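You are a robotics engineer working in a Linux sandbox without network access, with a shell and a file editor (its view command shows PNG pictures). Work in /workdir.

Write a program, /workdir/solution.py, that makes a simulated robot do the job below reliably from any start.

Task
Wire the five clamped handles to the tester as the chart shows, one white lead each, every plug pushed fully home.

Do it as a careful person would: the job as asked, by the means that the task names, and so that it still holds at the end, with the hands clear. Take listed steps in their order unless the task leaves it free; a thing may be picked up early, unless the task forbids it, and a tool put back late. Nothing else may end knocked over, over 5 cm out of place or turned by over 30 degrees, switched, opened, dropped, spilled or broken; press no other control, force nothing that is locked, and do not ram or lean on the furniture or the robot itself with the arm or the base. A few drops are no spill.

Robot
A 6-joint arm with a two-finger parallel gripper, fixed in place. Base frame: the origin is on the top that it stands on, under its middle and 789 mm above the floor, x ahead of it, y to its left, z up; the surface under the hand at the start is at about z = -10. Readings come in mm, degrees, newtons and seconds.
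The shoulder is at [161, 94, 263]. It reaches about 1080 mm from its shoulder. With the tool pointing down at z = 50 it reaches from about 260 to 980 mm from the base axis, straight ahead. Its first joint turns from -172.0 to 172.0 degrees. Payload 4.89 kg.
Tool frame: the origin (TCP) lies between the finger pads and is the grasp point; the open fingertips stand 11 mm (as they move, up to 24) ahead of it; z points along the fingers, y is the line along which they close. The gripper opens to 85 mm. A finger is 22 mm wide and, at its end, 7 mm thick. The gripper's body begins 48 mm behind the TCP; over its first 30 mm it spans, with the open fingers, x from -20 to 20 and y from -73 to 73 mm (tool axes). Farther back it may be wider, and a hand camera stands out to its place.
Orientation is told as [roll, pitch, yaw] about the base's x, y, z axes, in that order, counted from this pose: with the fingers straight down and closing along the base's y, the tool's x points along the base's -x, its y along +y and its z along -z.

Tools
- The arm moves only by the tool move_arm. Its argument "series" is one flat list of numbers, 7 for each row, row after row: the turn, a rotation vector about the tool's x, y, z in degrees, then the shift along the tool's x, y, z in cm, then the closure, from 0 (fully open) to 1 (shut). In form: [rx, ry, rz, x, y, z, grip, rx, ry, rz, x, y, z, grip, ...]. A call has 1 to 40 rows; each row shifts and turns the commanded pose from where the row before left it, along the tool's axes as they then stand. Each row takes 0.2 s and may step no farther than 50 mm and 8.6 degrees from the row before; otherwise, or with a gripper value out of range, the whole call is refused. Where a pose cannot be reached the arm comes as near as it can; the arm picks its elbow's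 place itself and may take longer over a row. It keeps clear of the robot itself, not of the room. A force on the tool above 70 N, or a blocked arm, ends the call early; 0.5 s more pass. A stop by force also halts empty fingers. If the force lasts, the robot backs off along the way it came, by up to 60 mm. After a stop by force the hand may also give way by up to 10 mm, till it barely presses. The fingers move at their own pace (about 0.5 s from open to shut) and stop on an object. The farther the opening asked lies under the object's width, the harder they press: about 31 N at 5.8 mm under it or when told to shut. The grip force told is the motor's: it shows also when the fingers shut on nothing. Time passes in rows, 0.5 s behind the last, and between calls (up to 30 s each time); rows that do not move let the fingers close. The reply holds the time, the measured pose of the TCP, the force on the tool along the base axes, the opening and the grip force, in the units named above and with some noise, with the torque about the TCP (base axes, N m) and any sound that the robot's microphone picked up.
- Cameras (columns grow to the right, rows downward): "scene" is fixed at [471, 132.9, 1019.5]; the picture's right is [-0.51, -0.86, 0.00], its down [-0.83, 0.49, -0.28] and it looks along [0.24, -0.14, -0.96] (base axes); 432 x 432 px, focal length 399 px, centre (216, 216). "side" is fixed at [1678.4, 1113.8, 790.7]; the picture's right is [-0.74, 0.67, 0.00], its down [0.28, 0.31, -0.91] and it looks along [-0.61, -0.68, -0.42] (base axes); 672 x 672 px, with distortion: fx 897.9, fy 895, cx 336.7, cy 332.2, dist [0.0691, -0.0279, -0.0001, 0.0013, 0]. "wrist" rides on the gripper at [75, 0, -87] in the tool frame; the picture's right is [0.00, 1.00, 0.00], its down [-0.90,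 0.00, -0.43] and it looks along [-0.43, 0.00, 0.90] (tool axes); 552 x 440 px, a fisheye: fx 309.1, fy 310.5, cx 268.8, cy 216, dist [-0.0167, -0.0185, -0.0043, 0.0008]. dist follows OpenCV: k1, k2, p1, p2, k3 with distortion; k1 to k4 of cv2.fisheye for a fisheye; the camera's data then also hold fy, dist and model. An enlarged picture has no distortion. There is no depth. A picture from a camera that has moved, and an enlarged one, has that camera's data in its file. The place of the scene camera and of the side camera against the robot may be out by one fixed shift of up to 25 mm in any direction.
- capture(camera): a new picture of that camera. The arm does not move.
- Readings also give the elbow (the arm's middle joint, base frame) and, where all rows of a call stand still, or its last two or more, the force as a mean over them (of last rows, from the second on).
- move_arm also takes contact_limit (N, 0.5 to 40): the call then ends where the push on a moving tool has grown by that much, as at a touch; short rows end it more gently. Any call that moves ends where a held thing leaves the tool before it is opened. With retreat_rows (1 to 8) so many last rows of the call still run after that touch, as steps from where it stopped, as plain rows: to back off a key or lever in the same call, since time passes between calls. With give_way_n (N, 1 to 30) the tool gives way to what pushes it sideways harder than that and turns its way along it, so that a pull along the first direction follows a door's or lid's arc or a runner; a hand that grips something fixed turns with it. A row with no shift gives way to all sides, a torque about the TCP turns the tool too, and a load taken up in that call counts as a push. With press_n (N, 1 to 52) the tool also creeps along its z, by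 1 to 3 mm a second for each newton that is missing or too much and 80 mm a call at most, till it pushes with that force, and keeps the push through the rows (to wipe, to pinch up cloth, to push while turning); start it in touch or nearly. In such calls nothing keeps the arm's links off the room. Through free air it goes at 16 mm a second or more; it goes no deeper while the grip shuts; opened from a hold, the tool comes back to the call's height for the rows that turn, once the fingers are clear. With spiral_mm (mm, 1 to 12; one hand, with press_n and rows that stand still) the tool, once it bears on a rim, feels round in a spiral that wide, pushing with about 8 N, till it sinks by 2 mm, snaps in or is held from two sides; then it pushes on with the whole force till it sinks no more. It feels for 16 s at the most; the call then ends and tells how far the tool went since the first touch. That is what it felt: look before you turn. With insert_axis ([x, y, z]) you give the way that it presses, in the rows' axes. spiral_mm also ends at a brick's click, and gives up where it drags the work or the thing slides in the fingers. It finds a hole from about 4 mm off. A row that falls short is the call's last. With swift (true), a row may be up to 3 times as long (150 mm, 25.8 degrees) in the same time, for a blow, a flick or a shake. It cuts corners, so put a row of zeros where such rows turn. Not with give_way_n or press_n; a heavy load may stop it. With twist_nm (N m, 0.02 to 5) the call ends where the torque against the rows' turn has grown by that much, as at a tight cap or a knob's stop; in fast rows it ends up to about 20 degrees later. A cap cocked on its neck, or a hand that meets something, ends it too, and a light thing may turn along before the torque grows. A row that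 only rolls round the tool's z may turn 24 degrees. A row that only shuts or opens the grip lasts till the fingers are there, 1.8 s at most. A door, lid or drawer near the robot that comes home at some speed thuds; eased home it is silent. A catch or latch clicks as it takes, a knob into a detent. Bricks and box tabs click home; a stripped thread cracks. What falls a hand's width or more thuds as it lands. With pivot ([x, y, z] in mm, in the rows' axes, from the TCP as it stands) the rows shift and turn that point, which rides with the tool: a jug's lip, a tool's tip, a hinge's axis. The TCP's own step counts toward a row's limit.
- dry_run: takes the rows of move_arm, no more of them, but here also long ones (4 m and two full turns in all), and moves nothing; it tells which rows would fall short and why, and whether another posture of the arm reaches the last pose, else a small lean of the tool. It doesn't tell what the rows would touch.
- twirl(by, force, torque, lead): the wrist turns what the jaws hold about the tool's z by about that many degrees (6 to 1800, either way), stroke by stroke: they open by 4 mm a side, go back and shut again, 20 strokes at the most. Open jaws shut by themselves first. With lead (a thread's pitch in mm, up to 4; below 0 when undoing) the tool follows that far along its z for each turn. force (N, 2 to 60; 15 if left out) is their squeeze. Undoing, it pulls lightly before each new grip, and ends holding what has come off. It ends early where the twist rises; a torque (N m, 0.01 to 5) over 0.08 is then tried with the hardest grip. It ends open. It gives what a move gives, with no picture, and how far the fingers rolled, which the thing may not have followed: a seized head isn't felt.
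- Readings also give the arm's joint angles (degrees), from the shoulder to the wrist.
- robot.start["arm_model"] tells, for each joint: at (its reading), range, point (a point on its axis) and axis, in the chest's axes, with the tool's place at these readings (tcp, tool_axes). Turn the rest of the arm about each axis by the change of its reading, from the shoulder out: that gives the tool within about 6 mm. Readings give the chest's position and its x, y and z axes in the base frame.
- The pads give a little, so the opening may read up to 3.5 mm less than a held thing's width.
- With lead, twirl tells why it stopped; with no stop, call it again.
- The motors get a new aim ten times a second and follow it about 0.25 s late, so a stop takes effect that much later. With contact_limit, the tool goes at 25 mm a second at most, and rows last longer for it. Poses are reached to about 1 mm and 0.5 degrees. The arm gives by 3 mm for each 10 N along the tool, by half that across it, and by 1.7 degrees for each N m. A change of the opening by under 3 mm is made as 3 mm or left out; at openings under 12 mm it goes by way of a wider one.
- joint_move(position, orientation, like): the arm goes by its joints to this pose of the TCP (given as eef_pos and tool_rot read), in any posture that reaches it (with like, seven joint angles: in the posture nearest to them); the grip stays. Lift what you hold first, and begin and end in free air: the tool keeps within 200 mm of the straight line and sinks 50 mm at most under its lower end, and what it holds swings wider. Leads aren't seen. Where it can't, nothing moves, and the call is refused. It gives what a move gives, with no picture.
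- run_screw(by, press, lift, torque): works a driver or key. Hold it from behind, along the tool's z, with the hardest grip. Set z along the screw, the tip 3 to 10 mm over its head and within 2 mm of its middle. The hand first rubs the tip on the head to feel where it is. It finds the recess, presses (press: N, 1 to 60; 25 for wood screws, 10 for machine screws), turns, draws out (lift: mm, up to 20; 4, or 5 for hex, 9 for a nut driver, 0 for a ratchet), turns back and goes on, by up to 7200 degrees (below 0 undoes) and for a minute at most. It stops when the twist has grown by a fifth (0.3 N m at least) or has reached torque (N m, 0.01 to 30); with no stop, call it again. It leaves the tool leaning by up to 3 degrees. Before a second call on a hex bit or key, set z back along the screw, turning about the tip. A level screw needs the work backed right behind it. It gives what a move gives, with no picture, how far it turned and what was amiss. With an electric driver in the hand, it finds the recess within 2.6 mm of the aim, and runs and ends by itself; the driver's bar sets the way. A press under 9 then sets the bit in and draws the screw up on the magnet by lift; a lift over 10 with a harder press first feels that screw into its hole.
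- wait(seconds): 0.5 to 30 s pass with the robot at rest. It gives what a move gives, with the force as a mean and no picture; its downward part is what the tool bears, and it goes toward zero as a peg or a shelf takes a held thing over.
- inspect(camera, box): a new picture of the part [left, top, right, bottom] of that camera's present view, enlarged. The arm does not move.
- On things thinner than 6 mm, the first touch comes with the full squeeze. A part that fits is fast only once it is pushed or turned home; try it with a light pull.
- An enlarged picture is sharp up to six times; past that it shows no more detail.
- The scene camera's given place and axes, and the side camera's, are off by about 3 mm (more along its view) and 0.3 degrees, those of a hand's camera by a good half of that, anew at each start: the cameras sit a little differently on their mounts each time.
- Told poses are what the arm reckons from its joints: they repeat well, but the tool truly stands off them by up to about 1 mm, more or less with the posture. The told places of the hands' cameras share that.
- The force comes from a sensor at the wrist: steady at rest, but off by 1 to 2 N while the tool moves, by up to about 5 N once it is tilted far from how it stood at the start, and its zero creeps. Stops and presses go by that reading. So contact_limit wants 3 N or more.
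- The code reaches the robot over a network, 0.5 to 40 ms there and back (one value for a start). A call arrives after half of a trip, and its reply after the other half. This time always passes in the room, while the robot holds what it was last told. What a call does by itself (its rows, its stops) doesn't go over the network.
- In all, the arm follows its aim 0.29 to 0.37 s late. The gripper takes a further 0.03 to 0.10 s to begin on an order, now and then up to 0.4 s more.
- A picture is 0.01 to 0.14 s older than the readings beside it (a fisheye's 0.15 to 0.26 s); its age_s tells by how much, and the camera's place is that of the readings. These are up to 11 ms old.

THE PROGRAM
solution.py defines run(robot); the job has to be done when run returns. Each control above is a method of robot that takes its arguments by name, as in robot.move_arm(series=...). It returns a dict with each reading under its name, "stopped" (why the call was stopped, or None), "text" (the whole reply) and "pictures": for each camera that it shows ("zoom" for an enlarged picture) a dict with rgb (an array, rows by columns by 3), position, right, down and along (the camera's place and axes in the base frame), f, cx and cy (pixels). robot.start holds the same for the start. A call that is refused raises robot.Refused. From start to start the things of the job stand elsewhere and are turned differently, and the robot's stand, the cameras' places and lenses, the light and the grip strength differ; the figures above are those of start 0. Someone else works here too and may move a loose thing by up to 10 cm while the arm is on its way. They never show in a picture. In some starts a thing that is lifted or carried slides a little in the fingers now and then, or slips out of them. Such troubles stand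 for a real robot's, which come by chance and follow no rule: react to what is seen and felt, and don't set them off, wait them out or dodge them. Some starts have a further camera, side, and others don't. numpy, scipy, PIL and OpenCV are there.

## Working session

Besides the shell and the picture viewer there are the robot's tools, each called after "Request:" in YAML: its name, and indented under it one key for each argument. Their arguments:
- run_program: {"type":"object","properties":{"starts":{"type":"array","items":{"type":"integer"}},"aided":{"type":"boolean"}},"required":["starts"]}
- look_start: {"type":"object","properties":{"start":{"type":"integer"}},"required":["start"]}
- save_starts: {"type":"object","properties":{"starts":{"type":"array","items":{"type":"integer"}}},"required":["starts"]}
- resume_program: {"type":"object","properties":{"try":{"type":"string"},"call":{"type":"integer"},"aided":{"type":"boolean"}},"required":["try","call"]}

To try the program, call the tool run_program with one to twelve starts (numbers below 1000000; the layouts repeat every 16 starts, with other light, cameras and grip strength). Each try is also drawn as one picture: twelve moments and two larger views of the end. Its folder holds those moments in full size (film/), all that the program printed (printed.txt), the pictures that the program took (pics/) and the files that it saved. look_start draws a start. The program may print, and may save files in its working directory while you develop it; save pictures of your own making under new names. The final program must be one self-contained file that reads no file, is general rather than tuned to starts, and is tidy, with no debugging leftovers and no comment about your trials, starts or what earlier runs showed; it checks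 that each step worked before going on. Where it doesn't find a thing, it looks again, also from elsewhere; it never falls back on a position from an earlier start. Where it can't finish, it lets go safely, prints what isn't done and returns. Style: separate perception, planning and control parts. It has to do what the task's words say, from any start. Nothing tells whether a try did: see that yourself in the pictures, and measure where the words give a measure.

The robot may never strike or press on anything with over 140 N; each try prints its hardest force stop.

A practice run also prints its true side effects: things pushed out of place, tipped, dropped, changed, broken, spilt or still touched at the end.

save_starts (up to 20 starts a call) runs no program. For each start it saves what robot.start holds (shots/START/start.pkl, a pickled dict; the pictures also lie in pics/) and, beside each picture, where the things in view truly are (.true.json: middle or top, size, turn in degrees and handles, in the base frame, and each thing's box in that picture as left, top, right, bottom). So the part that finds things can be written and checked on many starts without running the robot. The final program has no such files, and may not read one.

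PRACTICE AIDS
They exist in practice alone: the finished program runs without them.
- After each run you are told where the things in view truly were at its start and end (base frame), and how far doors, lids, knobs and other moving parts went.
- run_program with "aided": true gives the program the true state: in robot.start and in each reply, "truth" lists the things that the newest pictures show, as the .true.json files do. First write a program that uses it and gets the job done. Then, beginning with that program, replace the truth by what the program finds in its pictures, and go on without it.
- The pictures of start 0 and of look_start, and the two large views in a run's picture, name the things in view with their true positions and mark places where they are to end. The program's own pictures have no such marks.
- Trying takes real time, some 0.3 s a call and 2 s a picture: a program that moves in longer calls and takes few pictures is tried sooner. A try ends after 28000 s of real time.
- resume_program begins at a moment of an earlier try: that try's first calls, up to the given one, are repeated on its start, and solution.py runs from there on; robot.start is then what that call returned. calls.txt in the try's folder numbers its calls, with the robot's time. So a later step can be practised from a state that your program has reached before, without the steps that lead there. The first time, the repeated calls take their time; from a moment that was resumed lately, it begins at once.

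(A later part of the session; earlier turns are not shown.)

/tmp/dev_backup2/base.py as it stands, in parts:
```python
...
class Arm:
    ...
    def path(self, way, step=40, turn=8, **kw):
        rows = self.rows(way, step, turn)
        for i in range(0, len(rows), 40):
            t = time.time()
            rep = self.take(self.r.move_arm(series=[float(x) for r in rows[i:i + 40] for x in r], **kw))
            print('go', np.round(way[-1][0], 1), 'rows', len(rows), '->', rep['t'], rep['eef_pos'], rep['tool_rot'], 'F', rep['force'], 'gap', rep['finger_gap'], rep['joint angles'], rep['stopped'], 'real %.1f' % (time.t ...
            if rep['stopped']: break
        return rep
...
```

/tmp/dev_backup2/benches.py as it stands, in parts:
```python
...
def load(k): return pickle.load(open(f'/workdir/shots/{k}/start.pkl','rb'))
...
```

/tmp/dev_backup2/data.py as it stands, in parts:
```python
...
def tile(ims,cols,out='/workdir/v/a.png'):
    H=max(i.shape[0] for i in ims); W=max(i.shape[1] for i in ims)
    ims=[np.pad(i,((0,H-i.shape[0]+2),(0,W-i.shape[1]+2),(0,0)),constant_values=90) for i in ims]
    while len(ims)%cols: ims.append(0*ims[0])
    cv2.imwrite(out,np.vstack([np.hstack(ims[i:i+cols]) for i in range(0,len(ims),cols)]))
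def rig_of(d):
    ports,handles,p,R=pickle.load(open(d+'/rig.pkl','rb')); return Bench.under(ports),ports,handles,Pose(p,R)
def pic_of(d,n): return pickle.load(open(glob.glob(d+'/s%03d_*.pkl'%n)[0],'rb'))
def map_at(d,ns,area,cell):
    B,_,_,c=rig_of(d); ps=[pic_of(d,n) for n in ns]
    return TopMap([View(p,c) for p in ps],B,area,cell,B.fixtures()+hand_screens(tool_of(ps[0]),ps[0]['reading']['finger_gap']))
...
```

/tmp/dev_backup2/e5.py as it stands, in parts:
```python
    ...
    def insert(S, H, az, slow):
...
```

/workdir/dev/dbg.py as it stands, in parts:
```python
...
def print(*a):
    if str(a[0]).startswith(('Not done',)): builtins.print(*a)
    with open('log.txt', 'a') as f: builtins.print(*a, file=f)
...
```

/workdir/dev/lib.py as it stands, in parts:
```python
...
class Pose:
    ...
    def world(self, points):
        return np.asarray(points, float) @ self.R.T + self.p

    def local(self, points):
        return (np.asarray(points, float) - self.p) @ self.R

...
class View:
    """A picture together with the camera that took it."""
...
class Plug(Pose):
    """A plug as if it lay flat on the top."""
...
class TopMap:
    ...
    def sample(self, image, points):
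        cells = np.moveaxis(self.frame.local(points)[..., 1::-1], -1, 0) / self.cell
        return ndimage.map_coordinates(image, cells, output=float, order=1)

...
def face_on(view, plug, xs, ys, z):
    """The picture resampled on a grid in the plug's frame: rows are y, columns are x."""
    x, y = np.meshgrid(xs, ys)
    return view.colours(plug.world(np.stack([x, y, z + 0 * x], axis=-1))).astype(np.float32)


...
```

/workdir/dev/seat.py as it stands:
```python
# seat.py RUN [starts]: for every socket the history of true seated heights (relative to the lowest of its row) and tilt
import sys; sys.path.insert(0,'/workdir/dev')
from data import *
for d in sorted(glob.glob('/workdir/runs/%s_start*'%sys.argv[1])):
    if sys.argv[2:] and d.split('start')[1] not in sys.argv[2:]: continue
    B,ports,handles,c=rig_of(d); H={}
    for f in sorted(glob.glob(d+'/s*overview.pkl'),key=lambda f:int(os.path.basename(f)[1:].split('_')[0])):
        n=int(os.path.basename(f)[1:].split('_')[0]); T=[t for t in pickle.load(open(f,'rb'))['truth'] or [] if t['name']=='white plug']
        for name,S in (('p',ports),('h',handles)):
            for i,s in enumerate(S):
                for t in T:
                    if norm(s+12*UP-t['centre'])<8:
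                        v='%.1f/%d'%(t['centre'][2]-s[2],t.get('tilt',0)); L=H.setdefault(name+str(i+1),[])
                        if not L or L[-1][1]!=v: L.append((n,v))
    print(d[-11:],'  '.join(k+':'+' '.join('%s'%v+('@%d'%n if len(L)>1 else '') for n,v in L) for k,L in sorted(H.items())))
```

View /workdir/v/a.png

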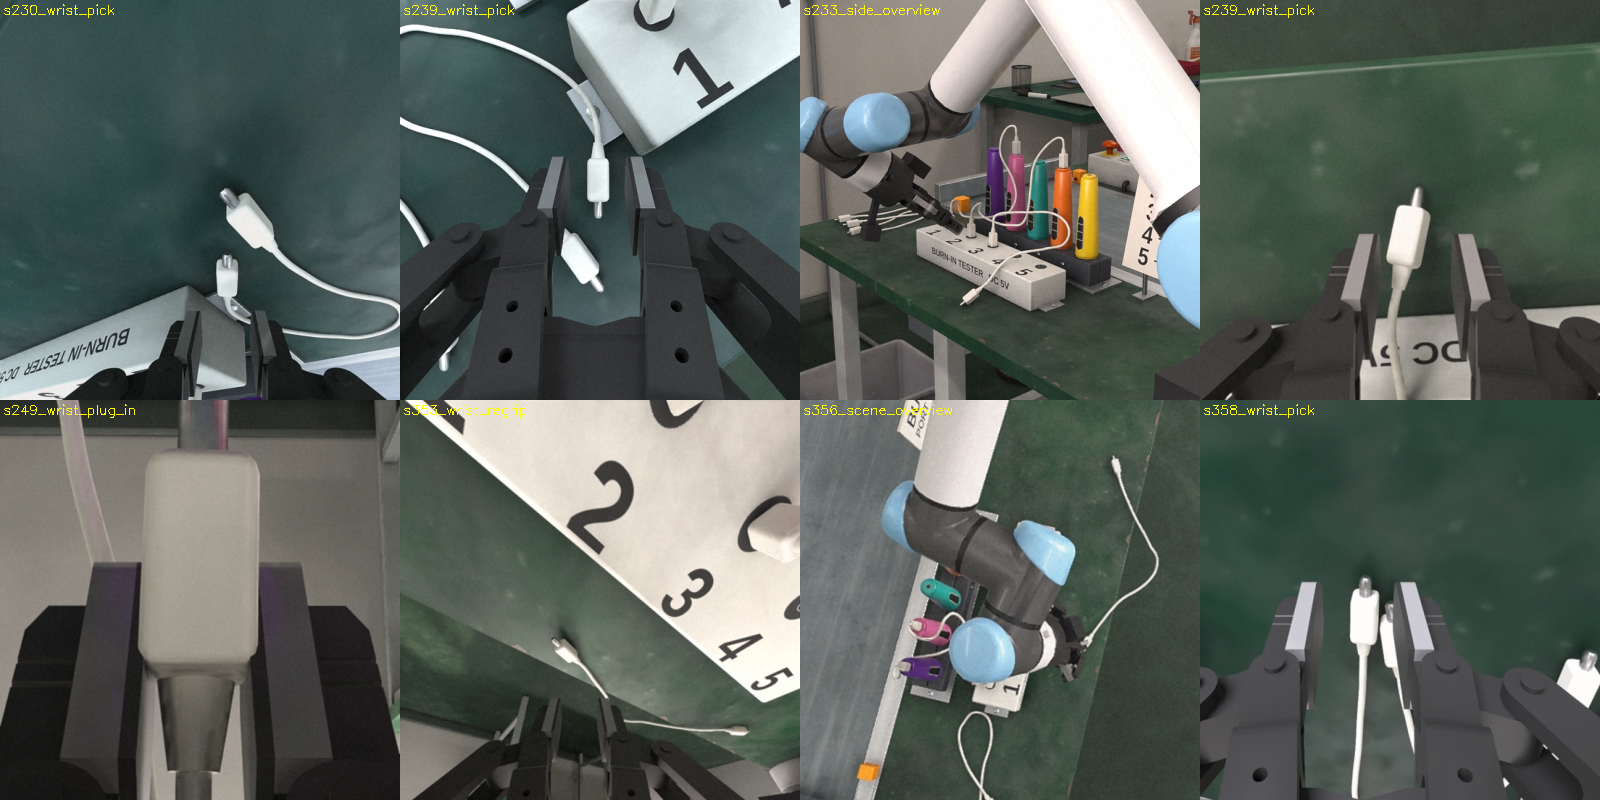

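```bash
cd /workdir; cat > /tmp/f1.py <<'E'
import sys; sys.path.insert(0,'/workdir/dev')
from data import *
import lib
rows=[]
for f in sorted(glob.glob('/workdir/runs/0[12][62]_start*/*.arg')):
    if 'plug_in' in f or '012_' in f: continue
    d=os.path.dirname(f); n=int(os.path.basename(f)[1:].split('_')[0]); B,_,_,c=rig_of(d); p,R,res=pickle.load(open(f,'rb'))
    v=View(pickle.load(open(f[:-4],'rb')),c); mid=B.local(p)[:2]
    M=map_at(d,[n-1],(mid-50,mid+50),0.4); body=Plug(p,R); v=View(pic_of(d,n-1),c)
    def vals(image, xs, ys):
        ends = body.world([[(way * x, y, 0) for x in xs for y in ys] for way in (-1, 1)])
        return M.sample(image, ends).mean(1), M.sample(M.seen, ends).mean(1)
    full = M.sample(M.bright, body.world([(x, 0, 0) for x in range(-8, 9)])).mean()
    a,sa=vals(M.bright,range(15,21),range(-3,4)); b,sb=vals(M.white,range(23,28),(-1,0,1)); a=a/full
    rel=a+0.5*(1-sa); cord=b+0.5*(1-sb)
    im=face_on(v,body,np.arange(-36,36,0.33),np.arange(-14,14,0.33),0)[:,:,::-1].astype(np.uint8).copy()
    rows.append((d[-11:-8]+d[-2:]+'/%d'%n,rel,cord,sa,sb,im))
pickle.dump(rows,open('/tmp/f1.pkl','wb'))
print(len(rows)); rows.sort(key=lambda r:min(r[1][0]-r[1][1]+0.2*(r[2][0]-r[2][1]), r[1][0]-r[1][1]+0.8*(r[2][0]-r[2][1])-0.2)); ims=[]
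for n,rel,cord,sa,sb,im in rows[:18]:
    print(n,rel.round(2),cord.round(2),sa.round(1),sb.round(1)); cv2.putText(im,n,(3,12),0,0.4,(0,255,255)); ims.append(im)
tile(ims,6)
A=np.array([np.r_[r[1],r[2]] for r in rows if r[3].min()>0.99 and r[4].min()>0.99]); print(len(A), np.percentile(A,[2,20,50,80,98],axis=0).round(2))
E
python3 /tmp/f1.py
```

```text
200
01636/1124 [1.  0.7] [0.5 1. ] [1. 1.] [1. 1.]
02236/354 [0.6 0.5] [0.2 0.4] [1. 1.] [1. 1.]
02234/231 [0.7 0.5] [0.3 0.5] [1.  0.1] [1. 0.]
02234/237 [0.7 0.5] [0.4 0.5] [1. 0.] [1. 0.]
01632/255 [0.9 0.9] [1.  0.8] [1. 1.] [1. 1.]
01636/217 [0.7 0.6] [0.1 0. ] [1. 1.] [1. 1.]
01636/274 [0.7 0.4] [0.5 0.5] [1. 1.] [1. 0.]
02234/184 [1.  0.8] [1.  0.9] [1. 1.] [1. 1.]
01632/310 [0.9 0.6] [0.9 0.8] [1. 1.] [1. 1.]
02234/234 [0.6 0.5] [0.5 0. ] [0.5 1. ] [0. 1.]
01639/81 [0.7 0.6] [0.9 0.1] [1. 1.] [1. 1.]
01632/320 [0.9 0.6] [1.  0.8] [1. 1.] [1. 1.]
01632/300 [0.9 0.6] [1.  0.8] [1. 1.] [1. 1.]
02234/240 [0.7 0.5] [0.5 0.1] [0.5 1. ] [0. 1.]
02235/506 [0.8 0.6] [0.8 0.3] [1. 1.] [0.9 1. ]
02236/240 [0.7 0.5] [0.9 0.2] [1. 1.] [1. 1.]
01639/97 [0.8 0.6] [0.9 0.1] [1. 1.] [1. 1.]
01632/330 [0.9 0.6] [1.  0.8] [1. 1.] [1. 1.]
187 [[0.7 0.1 0.2 0. ]
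 [0.8 0.4 1.  0. ]
 [0.9 0.5 1.  0.1]
 [0.9 0.5 1.  0.1]
 [1.1 0.7 1.  0.8]]
```

View /workdir/v/a.png

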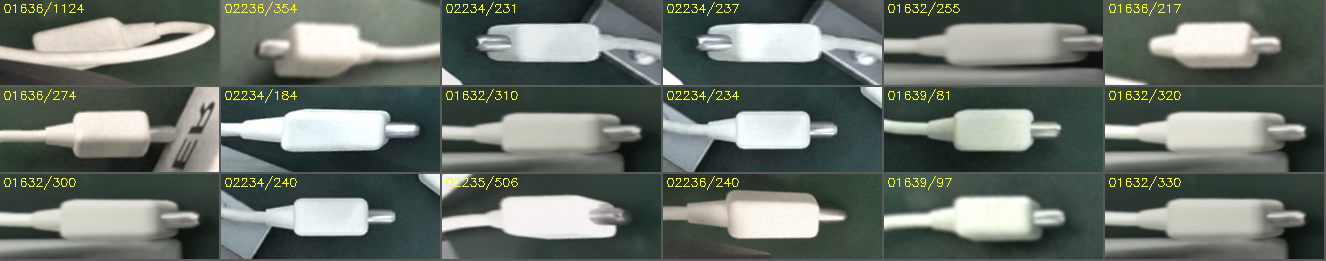

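```bash
cd /workdir && wc -l dev/p*.py dev/dbg.py && ls runs | tail -5
```

```text
  122 dev/p0_head.py
  153 dev/p1_view.py
  112 dev/p2_rig.py
  193 dev/p3_top.py
   91 dev/p4_kin.py
  148 dev/p5_plan.py
  258 dev/p5b_grasp.py
  180 dev/p6_ctl.py
  368 dev/p7_job.py
   93 dev/dbg.py
 1718 total
021_start39
022_start32
022_start34
022_start35
022_start36
```

```bash
cd /workdir && cat dev/p7_job.py
```

```text
class Surveyor:
    """Finds the tester, the handles and the chart."""

    SOCKET_VIEWS = [((-20, -50, 480), (100, -50, 0), 0), ((0, -200, 480), (0, 40, 0), 90),
                    ((130, -50, 450), (-40, -20, 0), 135), ((0, 130, 420), (0, 0, 60), 90),
                    ((-120, 60, 450), (20, 0, 40), 65), ((-100, -170, 480), (40, 30, 0), 65),
                    ((100, 80, 430), (-20, 0, 40), 115), ((0, -50, 500), (0, 20, 0), 90)]
    CHART_VIEWS = [(-250, 140, 350), (-180, 170, 340), (-220, 100, 420)]

    def __init__(self, robot, arm, camera):
        self.robot, self.arm, self.camera = robot, arm, camera
        self.kinematics = Kinematics(robot.start)

    def survey(self):
        """Returns the workspace, the ports from 1 to 5, and the handles that go with them."""
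        found = self.measure_sockets(Workspace(self.kinematics, Bench.under(self.find_ports())))
        self.camera.correction = found.correction
        space = Workspace(self.kinematics, Bench.under(found.ports))
        order = pair_by_colour(self.read_chart(space), found.colours)
        return space, found.ports, found.handles[order]

    def find_ports(self):
        """Finds the ports roughly with the scene camera, swinging the arm out of its way."""
        self.arm.shift(UP * (400 - self.arm.aim.p[2]))
        raised, view = self.arm.aim, View(self.robot.start["pictures"]["scene"])
        for swing in (None, 0, 30, -25):
            if swing is not None:
                goal = Pose(np.zeros(3), turn(UP, swing)).carrying(raised)
                self.arm.travel(self.arm.line(goal), still=2)
                view = View(self.robot.capture(camera="scene")["pictures"]["scene"])
            row = port_row(view)
            if row is not None:
                return view.at_height(row, PORT_HEIGHT - 5)
        raise Setback("the tester was not found")

    def measure_sockets(self, space):
        bench, spots = space.bench, []
        rig = bench.world(list(itertools.product((-175, 175), (-135, 50), (50, 150))))
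        for count, (eye, target, down) in enumerate(self.SOCKET_VIEWS, 1):
            self.arm.go(space, looking(*bench.world([eye, target]), bench.R @ heading(down)))
            spots += round_spots(self.camera.view_of(rig))
            found = count >= 4 and survey_sockets(spots, bench)
            if found:
                return found
        raise Setback("the sockets were not found")

    def read_chart(self, space):
        bench, chart = space.bench, space.bench.chart()
        corners = chart.world([(x, 0, z) for x in (-140, 140) for z in (0, 260)])
        for eye in self.CHART_VIEWS:
            pose = looking(bench.world(eye), chart.world([0, 0, 40]), bench.R[:, 1])
            if space.room([pose], self.arm.gap)[0][0] > 5:
                self.arm.go(space, pose)
                colours = chart_colours(self.camera.view_of(corners), bench)
                if colours is not None:
                    return colours
        raise Setback("the chart could not be read")


class Hand:
    """Picks plugs up, puts them down, plugs them in and pulls them out."""

    def __init__(self, arm, camera, space):
        self.arm, self.camera, self.space = arm, camera, space
        self.held = None            # the pose, in the tool, of what it last picked up
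        self.slanted = False        # whether that can be plugged in as it is held

    def routes(self):
        return Routes(self.space, self.held)

    def pick(self, sighting):
        """Hovers over a lead until a close look agrees with the planned grasp, and takes it."""
        for look in range(4):
            grasp = best_grasp(self.space, sighting)
            if grasp is None:
                raise Setback("there is no room to grasp the lead")
            if look and norm(self.arm.aim.turn_to(grasp.tool)) < 25:
                break
            self.arm.go(self.space, grasp.tool.shifted(30 * UP))
            sighting = self.camera.sight_near(self.space, sighting.plug.p, 20)
        self.close_on(grasp)
        self.arm.shift(24 * UP, step=15)

    def close_on(self, grasp):
        """Feels for the top with the open fingers and shuts them just above it."""
        arm = self.arm
        arm.opening = grasp.opening
        arm.travel(self.space.sweep([arm.aim, grasp.tool.shifted(18 * UP)], 20), still=2)
        arm.travel(arm.line(grasp.tool.shifted(15 * UP)))
        for _ in range(2):
            arm.feel(grasp.tool.p - 6 * UP - arm.aim.p)
            height = (arm.pose.p - grasp.tool.p)[2]
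            if height < 3:
                break
        if height > 7:
            raise Setback("the fingers came down on something")
        arm.follow(arm.line(grasp.tool.shifted(UP * (max(height, grasp.clearance or height) + 1))))
        arm.shut_on(grasp.width)
        held, flat = arm.pose.inverse().carrying(grasp.thing), np.array([1.0, 0.0, 1.0])
        self.held = Pose(held.p * flat, axes_from(held.R[:, 2] * flat, held.R[:, 0] * flat))
        self.slanted = grasp.slanted

    def put_down(self, x, angles):
        """Sets what it holds down in the lane and lets go; returns that place."""
        arm = self.arm
        rows = self.routes().to_lane(arm.aim, x, angles)
        arm.carry(rows and rows + [rows[-1].shifted(-10 * UP)])
        arm.feel(-18 * UP)
        place = arm.pose.world(self.held.p)
        arm.follow([arm.pose.shifted(UP)])
        arm.set_jaws(OPENING)
        arm.shift(70 * UP, step=25, still=2)
        return place

    def regrip(self, x, angles):
        """Puts the plug down in the lane and takes it anew until it is in the slanted grasp."""
        for attempt in range(4):
            if not self.slanted:
                place = self.put_down(x - 15 * attempt, np.roll(angles, -attempt))
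                self.pick(self.camera.sight_near(self.space, place, 55))
        if not self.slanted:
            raise Setback("the plug does not stay as it is laid")

    def let_go(self):
        """Takes what it holds back to the top, and lifts the fingers clear."""
        arm, bench = self.arm, self.space.bench
        if arm.opening == 0 and arm.gap > 1.5:
            arm.follow(arm.way_back())
            x, _, height = bench.local(arm.pose.p)
            if height > 70:
                with contextlib.suppress(Setback):
                    arm.go(self.space, Pose(bench.world([min(x + 50, 140), LANE, 65]),
                                            axes_from(-UP, arm.aim.R[:, 0])))
                    arm.feel(-38 * UP)
        arm.set_jaws(OPENING)
        arm.follow(arm.line(arm.aim.shifted(15 * UP - 25 * arm.aim.R[:, 2]), 15))

    def plug_in(self, socket):
        """Plugs in the held plug, which hovers over the socket, and backs away from it. Returns
        the tool's pose round the seated plug and the plug's pose in the tool."""
        arm, seated = self.arm, self.arm.seated
        plug = arm.pose.carrying(self.held)
        ahead, plainness = plug_advance(self.camera.close_up(plug), plug)
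        if plainness > 0.45:
            if not -3.5 < ahead < 8:
                raise Setback("the plug has slid in the fingers")
            self.held = self.held.shifted(ahead * self.held.R[:, 0])
        rest, upright = self.find_socket(socket, seated)
        self.push_home(socket, rest, upright, seated)
        if arm.seated <= seated:
            self.pull_out(rest)
            raise Setback("the plug did not snap home")
        seat = arm.pose, self.held
        arm.set_jaws(OPENING)
        arm.follow(way_out(*seat))
        return seat

    def pin_from(self, socket):
        """The way from the socket's mouth to the tip of the held plug's pin."""
        return self.arm.pose.carrying(self.held).world([PIN_END, 0, 0]) - socket

    def find_socket(self, socket, seated):
        """Feels the pin's tip into the socket. Returns the force's reading in free air and the
        tool's axes that hold the pin upright."""
        arm = self.arm
        outward = unit(level(arm.pose.carrying(self.held).R[:, 2]))
        for miss in (0, -5, 5):
            over = Pose(socket + miss * outward + (PIN_END + 5) * UP, axes_from(outward, -UP))
            arm.settle(over.carrying(self.held.inverse()))
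            hover, rest = arm.aim, arm.force
            if arm.feel(-13 * UP):
                touch = max(self.pin_from(socket)[2], -0.5)
                arm.probe(self.held.R[:, 0], rest)
                tip = self.pin_from(socket)
                if arm.seated > seated or -12 < tip[2] < touch - 1.7 and norm(level(tip)) < 7.5:
                    return rest, hover.R
            arm.shift(UP * (hover.p - arm.aim.p)[2], step=5)
        raise Setback("the pin did not find the socket")

    def push_home(self, socket, rest, upright, seated):
        """Pushes the plug in, rocking it where it jams, until it snaps; then a little harder."""
        arm, pivot = self.arm, self.held.world([PIN_END - 3, 0, 0])
        side = 1 if arm.pose.carrying(self.held).local(socket)[2] > 0 else -1

        def push(force, rock):
            axes = upright @ turn(self.held.R[:, 1], side * rock) @ arm.pose.R.T @ arm.aim.R
            return arm.bear(pose_with(pivot, arm.aim.world(pivot), axes), -UP, rest, force)

        def slid():
            return self.pin_from(socket)[2] < -14

        load, rock, steps = 0, 0, list(PUSHES)
        while steps and arm.seated <= seated and not slid():
            force, rock = steps.pop(0)
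            load = push(force, rock)
        for sway in (0, 2, -2, 0):
            if not slid():
                push(np.clip(load + 10, 24, HARDEST_PUSH), rock + sway)
        arm.relax()

    def pull_out(self, rest):
        arm, height = self.arm, self.arm.pose.p[2]
        for _ in range(20):
            if arm.bear(arm.aim, UP, rest, HARDEST_PUSH) < 8 and arm.pose.p[2] > height + 9:
                break
        arm.relax()
        arm.shift(HOVER * UP, step=6)

    def unplug(self, tool, held):
        """Takes a seated plug as it was let go, and pulls it out."""
        arm, seated = self.arm, self.arm.seated
        rows = way_out(tool, held)
        arm.go(self.space, rows[-1])
        arm.travel(rows[::-1] + [tool], still=2, contact_limit=HARDEST_TUG)
        rest = arm.force
        arm.shut_on(PLUG_WIDTH)
        self.held, self.slanted = held, True
        self.pull_out(rest)
        arm.trail = [arm.aim]
        if arm.seated == seated:
            arm.set_jaws(OPENING)
            raise Setback("the plug did not come out")


class Job:
    """Wires one lead after the other, and starts a step anew where it did not work."""

    ATTEMPTS = 12

    def __init__(self, arm, camera, space):
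        self.arm, self.camera, self.space, self.bench = arm, camera, space, space.bench
        self.hand = Hand(arm, camera, space)
        self.left_lying = []        # the plugs of the other loose leads
        self.tail = None            # where the present lead's tail was laid
        self.tried = []             # where leads were picked at

    def look_over(self, area, used):
        """The sightings in an area of the top, from a place unlike those used so far."""
        self.arm.opening = OPENING
        points = open_ground(self.bench, area)
        used += self.space.viewpoints(points, 400, OPENING, self.arm.aim, used)[:1]
        self.arm.go(self.space, used[-1])
        return Sighting.all_on(self.camera.map_of(self.space, area))

    def look_for_leads(self, count):
        """Looks over the whole top, and again from elsewhere while it finds too few plugs."""
        used, sightings = [], []
        for area in (FAR_HALF, NEAR_HALF, NEAR_HALF, FAR_HALF):
            sightings += [new for new in self.look_over(area, used)
                          if all(norm(new.plug.p - old.plug.p) > 9 for old in sightings)]
            if len(sightings) >= 2 * count:
                break
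        return sightings

    def is_new(self, plug):
        """Whether a plug is none of those that were left lying."""
        return plug.partner is None and all(norm(plug.p - old.p) > 12 for old in self.left_lying)

    def find_free_end(self, port):
        """The sighting of the plug whose cord runs to this port, or None."""
        def rest_of_way(plug):
            return norm(level(plug.cord[-1] - port))

        used, x = [], self.bench.local(port)[0]
        for left, right in ((-380, 100), (-380, 100), (-120, 320)):
            ends = [s for s in self.look_over(((x + left, -115), (x + right, 180)), used)
                    if self.is_new(s.plug) and s.plug.cord_length() + rest_of_way(s.plug) < 440]
            if ends:
                return min(ends, key=lambda s: rest_of_way(s.plug) + norm(s.plug.p - self.tail) / 2)
        return None

    def pick_loose_lead(self, count):
        """Takes one of the loose leads by an end; returns whether all of it was in sight."""
        sightings = self.look_for_leads(count)
        sighting = next_lead(self.space, sightings, self.tried)
        if sighting is None:
            raise Setback("no loose lead within reach was found")
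        plug = sighting.plug
        self.tried.append(plug.p)
        self.left_lying = other_leads(plug, [s.plug for s in sightings]) if count > 1 else []
        self.hand.pick(sighting)
        return plug.partner is not None

    def lay_out(self, x, side, free=True):
        """Lifts the held lead, with care unless it is known to be free, and lays its tail in the
        lane, again and again until it is seen there."""
        arm, routes = self.arm, self.hand.routes()
        arm.carry(routes.aloft(arm.aim), **({} if free else {"contact_limit": HARDEST_TUG}))
        aims = [LANE, LANE - 40, LANE + 30, LANE - 20, LANE + 15]
        area = ((x - 90, 0), (x + 160, 180))
        for _ in range(5):
            aim = aims.pop(0)
            arm.carry(routes.lay_tail(arm.aim, x, aim, side), still=3)
            arm.trail = [arm.aim]
            tails = [plug.p for plug in self.camera.map_of(self.space, area).plugs()
                     if self.is_new(plug)]
            if tails:
                self.tail = min(tails, key=lambda tail: norm(self.bench.local(tail) - [x, aim, 0]))
                miss = self.bench.local(self.tail)[1] - LANE
                if -30 < miss < 40:
                    return
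                aims.insert(0, np.clip(aim - miss, 55, 155))
        raise Setback("the lead's tail would not lie in the lane")

    def connect_port(self, port, free):
        """Lays the held lead along the lane and plugs its head into the port."""
        arm, hand = self.arm, self.hand
        tail, head = lane_places(self.bench, port, self.left_lying)
        if not hand.slanted:
            self.lay_out(tail, -1, free)
            hand.regrip(head, HEAD_ANGLES)
            free = True
        self.lay_out(max(tail, self.bench.local(port)[0] - 210), 1, free)
        arm.carry(hand.routes().to_port(arm.aim, port), still=2)
        return hand.plug_in(port)

    def connect_handle(self, sighting, port, handle):
        arm, hand = self.arm, self.hand
        hand.pick(sighting)
        hand.regrip(self.bench.local(port)[0] - 170, TAIL_ANGLES)
        arm.carry(hand.routes().to_handle(arm.aim, port, handle), still=2,
                  contact_limit=HARDEST_TUG)
        hand.plug_in(handle)
        self.space.add_lead(port, handle)

    def wire(self, port, handle, count):
        """Wires one of so many loose leads. If its free end is lost or out of reach once the
        other is in the port, the lead is unplugged and laid out anew."""
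        seat, tries_left = None, 0
        for _ in range(self.ATTEMPTS):
            try:
                if not tries_left:
                    if seat:
                        self.hand.unplug(*seat)
                    free, seat = not seat and self.pick_loose_lead(count), None
                    seat, tries_left = self.connect_port(port, free), 4
                sighting = self.find_free_end(port)
                if not sighting or not best_grasp(self.space, sighting):
                    tries_left = 0
                else:
                    tries_left -= 1
                    return self.connect_handle(sighting, port, handle)
            except Setback as setback:
                print(f"Trying again: {setback}.")
                self.hand.let_go()
        raise Setback("a lead could not be wired in spite of several attempts")

    def withdraw(self):
        """Parks the hand high over the front of the bench."""
        with contextlib.suppress(Setback):
            self.arm.go(self.space, Pose(self.bench.world([-150, 110, 400]),
                                         axes_from(-UP, -self.bench.R[:, 1])))


def run(robot):
    arm = Arm(robot)
    camera = HandCamera(robot, arm)
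    job, unwired = None, [1, 2, 3, 4, 5]
    try:
        space, ports, handles = Surveyor(robot, arm, camera).survey()
        job = Job(arm, camera, space)
        for port, handle in zip(ports, handles):
            job.wire(port, handle, len(unwired))
            print(f"Port {unwired.pop(0)} is wired.")
    except Setback as setback:
        print(f"Not done: ports {unwired} are not wired, because {setback}.")
    if job:
        job.withdraw()
```

```bash
cd /workdir && cat dev/p0_head.py dev/p3_top.py
```

```text
"""Wire five clamped handles to the burn-in tester as the chart shows.

Lengths are in mm and angles in degrees; places are in the robot's base frame unless
they are called bench coordinates (see Bench).
"""
import contextlib
import itertools
from dataclasses import dataclass

import cv2
import numpy as np
from scipy import ndimage
from scipy.optimize import least_squares, linear_sum_assignment
from scipy.spatial.transform import Rotation

# ======================================================================================
# Geometry
# ======================================================================================

UP = np.array([0.0, 0.0, 1.0])
TOOL_DOWN = np.diag([-1.0, 1.0, -1.0])


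def unit(v):
    v = np.asarray(v, float)
    return v / np.maximum(np.linalg.norm(v, axis=-1, keepdims=True), 1e-12)


def norm(v):
    return np.linalg.norm(v, axis=-1)


def level(v):
    """The horizontal part of a vector."""
    return np.asarray(v, float) * [1.0, 1.0, 0.0]


def turn(axis, degrees):
    return Rotation.from_rotvec(unit(axis) * np.radians(degrees)).as_matrix()


def heading(degrees):
    """Level unit vectors, turned from x about z."""
    angle = np.radians(degrees)
    return np.stack([np.cos(angle), np.sin(angle), 0 * angle], axis=-1)


def angle_between(a, b):
    return float(np.degrees(np.arccos(np.clip(unit(a) @ unit(b), -1, 1))))


def axes_from(z, x):
    """Right-handed axes with this z, and with x as near to the given one as can be."""
    z = unit(z)
    x = unit(np.asarray(x, float) - z * np.dot(x, z))
    return np.column_stack([x, np.cross(z, x), z])


@dataclass(eq=False)
class Pose:
    """A place p with axes R (as columns)."""
    p: np.ndarray
    R: np.ndarray

    def world(self, points):
        return np.asarray(points, float) @ self.R.T + self.p

    def local(self, points):
        return (np.asarray(points, float) - self.p) @ self.R

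    def shifted(self, by):
        return Pose(self.p + by, self.R)

    def carrying(self, other):
        return Pose(self.world(other.p), self.R @ other.R)

    def inverse(self):
        return Pose(-self.p @ self.R, self.R.T)

    def turn_to(self, other):
        """The rotation vector (degrees, own axes) that leads to the other pose's axes."""
        return Rotation.from_matrix(self.R.T @ other.R).as_rotvec(degrees=True)


ORIGIN = Pose(np.zeros(3), np.eye(3))


@dataclass
class Box:
    """A box between two corners, given in a frame."""
    frame: Pose
    low: tuple
    high: tuple

    def distance(self, points):
        local = self.frame.local(points)
        over = np.maximum(self.low - local, local - self.high)
        return norm(np.maximum(over, 0)) + np.minimum(over.max(-1), 0)

    def hides(self, eye, points, margin=0.0):
        """Whether it cuts the lines of sight from the eye to the points."""
        start = self.frame.local(eye)
        sight = self.frame.local(points) - start + 1e-9
        cuts = (self.low - start - margin) / sight, (self.high - start + margin) / sight
        enter, leave = np.minimum(*cuts).max(-1), np.maximum(*cuts).min(-1)
        return np.maximum(enter, 0) < np.minimum(leave, 1)


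def pose_with(point, at, R):
    """The pose with axes R whose own point lies at a given place."""
    return Pose(np.asarray(at, float) - R @ point, R)


def between(a, b, step, degrees, pivot=(0.0, 0.0, 0.0)):
    """Even steps from pose a (left out) to pose b; the pivot goes in a straight line."""
    start, end, rotation = a.world(pivot), b.world(pivot), a.turn_to(b)
    count = max(1, int(np.ceil(max(norm(end - start) / step, norm(rotation) / degrees))))
    shares = np.arange(1, count + 1) / count
    turns = Rotation.from_rotvec(np.outer(shares, rotation), degrees=True).as_matrix()
    return [pose_with(pivot, start + s * (end - start), a.R @ t) for s, t in zip(shares, turns)]


# ---- leads on the top ----------------------------------------------------------------

# A plug's own frame lies in the middle of its body, with x along the pin.
PLUG_WIDTH = 12.0
BODY_END = 12.0
PIN_END = 21.0
PIN_WIDTH = 5.5
CORD_WIDTH = 4.0


def plug_pattern():
    """Points round a lying plug, weighted up where it is white and down where it is not."""
    fields = [((-10, -5, 0, 5, 10), (0, 4.3), 1.0),                 # body
              ((-10, -5, 0, 5, 10), (8.5,), -0.5),                  # beside it
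              ((-19, -16, 16, 19), (6,), -0.4)]                     # off its shoulders
    return np.array([(x, side * y, weight / (2 * len(xs) * len(ys)))
                     for xs, ys, weight in fields for x in xs for y in ys for side in (-1, 1)])


@dataclass(eq=False)
class Plug(Pose):
    """A plug as if it lay flat on the top."""
    cord: np.ndarray = None     # as far as it is in sight
    partner: "Plug" = None      # the plug at the cord's other end
    tilt: float = 0.0           # how steeply its pin rises

    def cord_length(self):
        return norm(np.diff(self.cord, axis=0)).sum()

    def resting(self):
        """Its true pose."""
        lift = 10 * abs(np.sin(np.radians(self.tilt)))
        return Pose(self.p + lift * UP, self.R @ turn([0, 1, 0], -self.tilt))


class TopMap:
    """How white each cell of a part of the top is, from 0 to 1, as seen from one place."""

    def __init__(self, views, bench, area, cell, screens):
        self.eye, self.cell = views[0].pose.p, cell
        self.frame = bench.shifted(bench.R @ [*area[0], PLUG_WIDTH / 2])
        x, y = np.meshgrid(*(np.arange(0, side, cell) for side in np.subtract(area[1], area[0])))
        self.points = self.frame.world(np.stack([x, y, 0 * x], axis=-1))
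        red, shown = np.zeros(x.shape, np.float32), np.zeros(x.shape, bool)
        for view in views:
            inside = view.shows(self.points, 1)
            red[inside] = view.colours(self.points)[inside, 0]
            shown |= inside
        hidden = np.any([box.hides(self.eye, self.points[::2, ::2], 1.5) for box in screens], axis=0)
        self.seen = shown & ~hidden.repeat(2, 0).repeat(2, 1)[:x.shape[0], :x.shape[1]]
        red = cv2.GaussianBlur(red, (0, 0), 0.6)
        red[~self.seen] = np.median(red[self.seen]) if self.seen.any() else 0
        ground = ndimage.grey_opening(red, int(34 / cell))
        peak = ndimage.maximum_filter(red, int(9 / cell))
        self.bright = (red - ground) * self.seen
        self.white = np.clip(1.25 * self.bright / np.maximum(peak - ground, 50 + ground / 2), 0, 1)

    def sample(self, image, points):
        cells = np.moveaxis(self.frame.local(points)[..., 1::-1], -1, 0) / self.cell
        return ndimage.map_coordinates(image, cells, output=float, order=1)

    def whiteness(self, points):
        return self.sample(self.white, points)

    def matches(self, places, angles, pattern):
        """A pattern's score at each place under each angle."""
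        offsets = (pattern[:, :1] * heading(angles)[:, None]
                   + pattern[:, 1:2] * heading(angles + 90)[:, None])
        return self.whiteness(places[:, None, None] + offsets) @ pattern[:, 2]

    def plugs(self):
        """The plugs that lie here, each with its cord traced."""
        thickness = ndimage.distance_transform_edt(self.white > 0.5) * self.cell
        skip = int(np.ceil(0.9 / self.cell))
        places = self.points[::skip, ::skip][thickness[::skip, ::skip] > 4.8][:4000]
        angles, plugs = np.arange(0, 180, 10), []
        scores = self.matches(places, angles, plug_pattern())
        while scores.size and scores.max() > 0.55:
            i, j = np.unravel_index(scores.argmax(), scores.shape)
            plugs.append(self.facing(self.fit_body(places[i], angles[j])))
            local = np.abs(plugs[-1].local(places))
            scores[(local[:, 0] < 22) & (local[:, 1] < 9.5)] = 0
        for plug in plugs:
            plug.cord, plug.partner = self.trace(plug, [p for p in plugs if p is not plug])
        return plugs

    def fit_body(self, place, angle):
        """Centres a rough find between the edges of the plug's body."""
        reach = np.arange(-2.0, 3.6, 0.25)

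        def shift(starts, way, half):
            lines = [self.whiteness(starts[:, None] + side * (half + reach)[:, None] * way)
                     for side in (1, -1)]
            ahead, behind = (0.25 * np.minimum.accumulate(line, axis=1).sum(1) for line in lines)
            usual = np.median([ahead, behind])
            return np.where(ahead + behind < 2 * usual + 0.8, (ahead - behind) / 2,
                            np.where(ahead < behind, ahead - usual, usual - behind))

        stations = np.linspace(-8.5, 8.5, 12)
        for _ in range(4):
            along, across = heading(angle), heading(angle + 90)
            slope, aside = np.polyfit(stations, shift(place + np.outer(stations, along), across,
                                                      PLUG_WIDTH / 2), 1)
            ahead = shift(place + np.outer([-4.8, -4.4, 4.4, 4.8], across), along, BODY_END).mean()
            place, angle = place + aside * across + ahead * along, angle + np.degrees(slope)
        return Plug(place, turn(UP, angle))

    def facing(self, body):
        """Turns a fitted body the right way round: the pin is duller and thinner than the
        strain relief, and nothing goes on from it."""
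        def more_behind(image, neutral, xs, ys):
            ends = body.world([[(way * x, y, 0) for x in xs for y in ys] for way in (-1, 1)])
            values = self.sample(image, ends) + neutral * (1 - self.sample(self.seen, ends))
            return np.mean(values[0] - values[1])

        full = self.sample(self.bright, body.world([(x, 0, 0) for x in range(-8, 9)])).mean()
        relief = more_behind(self.bright, 0.5 * full, range(15, 21), range(-3, 4)) / max(full, 1)
        cord = more_behind(self.white, 0.5, range(23, 28), (-1, 0, 1))
        return body if relief + 0.2 * cord > 0 else Plug(body.p, body.R @ turn(UP, 180))

    def trace(self, plug, others):
        """Follows a plug's cord, straight over crossings, to another plug or out of sight."""
        step, bends = 3.0, np.arange(-21, 22, 3.0)
        ahead = np.arange(1, 6)
        path = [plug.world([-PIN_END, 0, 0])]
        angle = np.degrees(np.arctan2(-plug.R[1, 0], -plug.R[0, 0]))
        for _ in range(140):
            angles = angle + bends[:, None, None] + bends[:, None] * (ahead - 1)
            arcs = path[-1] + step * np.cumsum(heading(angles), axis=-2)
            white = np.mean([self.whiteness(arcs + aside * heading(angles + 90))
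                             for aside in (-1.2, 0, 1.2)], axis=0)
            score = (np.minimum.accumulate(white, axis=-1).mean(-1)
                     - 0.0005 * bends[:, None] ** 2 - 0.0005 * bends ** 2)
            i, j = np.unravel_index(score.argmax(), score.shape)
            if white[i, j, 0] < 0.3:
                break
            path.append(arcs[i, j, 0])
            angle += bends[i]
            for other in others:
                if (norm(other.world([-PIN_END + 2, 0, 0]) - path[-1]) < 4
                        and other.R[:, 0] @ heading(angle) > 0.5):
                    return np.array(path), other
        return np.array(path), None


# ---- a plug from close by ------------------------------------------------------------

def face_on(view, plug, xs, ys, z):
    """The picture resampled on a grid in the plug's frame: rows are y, columns are x."""
    x, y = np.meshgrid(xs, ys)
    return view.colours(plug.world(np.stack([x, y, z + 0 * x], axis=-1))).astype(np.float32)


def nose_up(view, plug):
    """How steeply a lying plug's pin rises, told by how its body widens towards the camera along
    the longest stretch where its edges are clean; 0 if there is none."""
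    xs, ys = np.arange(-8, 8.1, 0.25), np.arange(4, 10, 0.04)
    widths = 0
    for side in (-1, 1):
        red = face_on(view, plug, xs, side * ys, 4.0)[..., 0]
        widths += ys[ndimage.gaussian_filter(np.sqrt(red), (2.5, 1), order=(1, 0)).argmin(0)]
    ahead, _, height = plug.local(view.pose.p) - 4.0 * UP
    for first, last in ((-8, 8), (-8, 5), (-5, 8), (-8, 2), (-5, 5), (-2, 8)):
        part = (first <= xs) & (xs <= last)
        slope, middle = np.polyfit(xs[part], widths[part], 1)
        if np.std((widths - slope * xs)[part]) < 0.004 * (last - first):
            return float(np.degrees(np.arctan2(slope * height, middle + slope * ahead)))
    return 0.0


def plug_advance(view, plug):
    """How far a plug that faces the camera stands ahead of this pose along its pin, found by
    its outline; and how plain that outline is, from 0 to 1."""
    cell = 0.1
    xs, ys = np.arange(-26, 32, cell), np.arange(-10, 10, cell)
    image = face_on(view, plug, xs, ys, 4.0)
    d_x, d_y = (ndimage.gaussian_filter(image, (1.2, 1.2, 0), order=order)
                for order in ((0, 1, 0), (1, 0, 0)))
    corner = [(10 + 2 * c, 4 + 2 * s, c, s) for c, s, _ in heading(np.arange(0, 81, 10))]
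    outline = corner + [(-x, y, -c, s) for x, y, c, s in corner[2:]]
    outline += [(BODY_END, y, 1, 0) for y in np.arange(0.5, 4, 0.5)]
    outline += [(x, 2.65, 0, 1) for x in np.arange(13, 18)]
    x, y, c, s = np.array(outline + [(x, -y, c, -s) for x, y, c, s in outline]).T
    ahead, aside, scale = (grid.reshape(-1, 1) for grid in np.meshgrid(
        np.arange(-10, 10, 0.1), np.arange(-1.5, 1.6, 0.1), (0.94, 0.97, 1.0, 1.03)))
    at = (np.rint((scale * y + aside - ys[0]) / cell).astype(int),
          np.rint((scale * x + ahead - xs[0]) / cell).astype(int))
    across = norm(d_x[at] * c[:, None] + d_y[at] * s[:, None])
    along = norm(d_y[at] * c[:, None] - d_x[at] * s[:, None])
    scores = (np.maximum(across - along, 0) / (across + 3)).mean(1)
    return float(ahead[scores.argmax(), 0]), float(scores.max())
```

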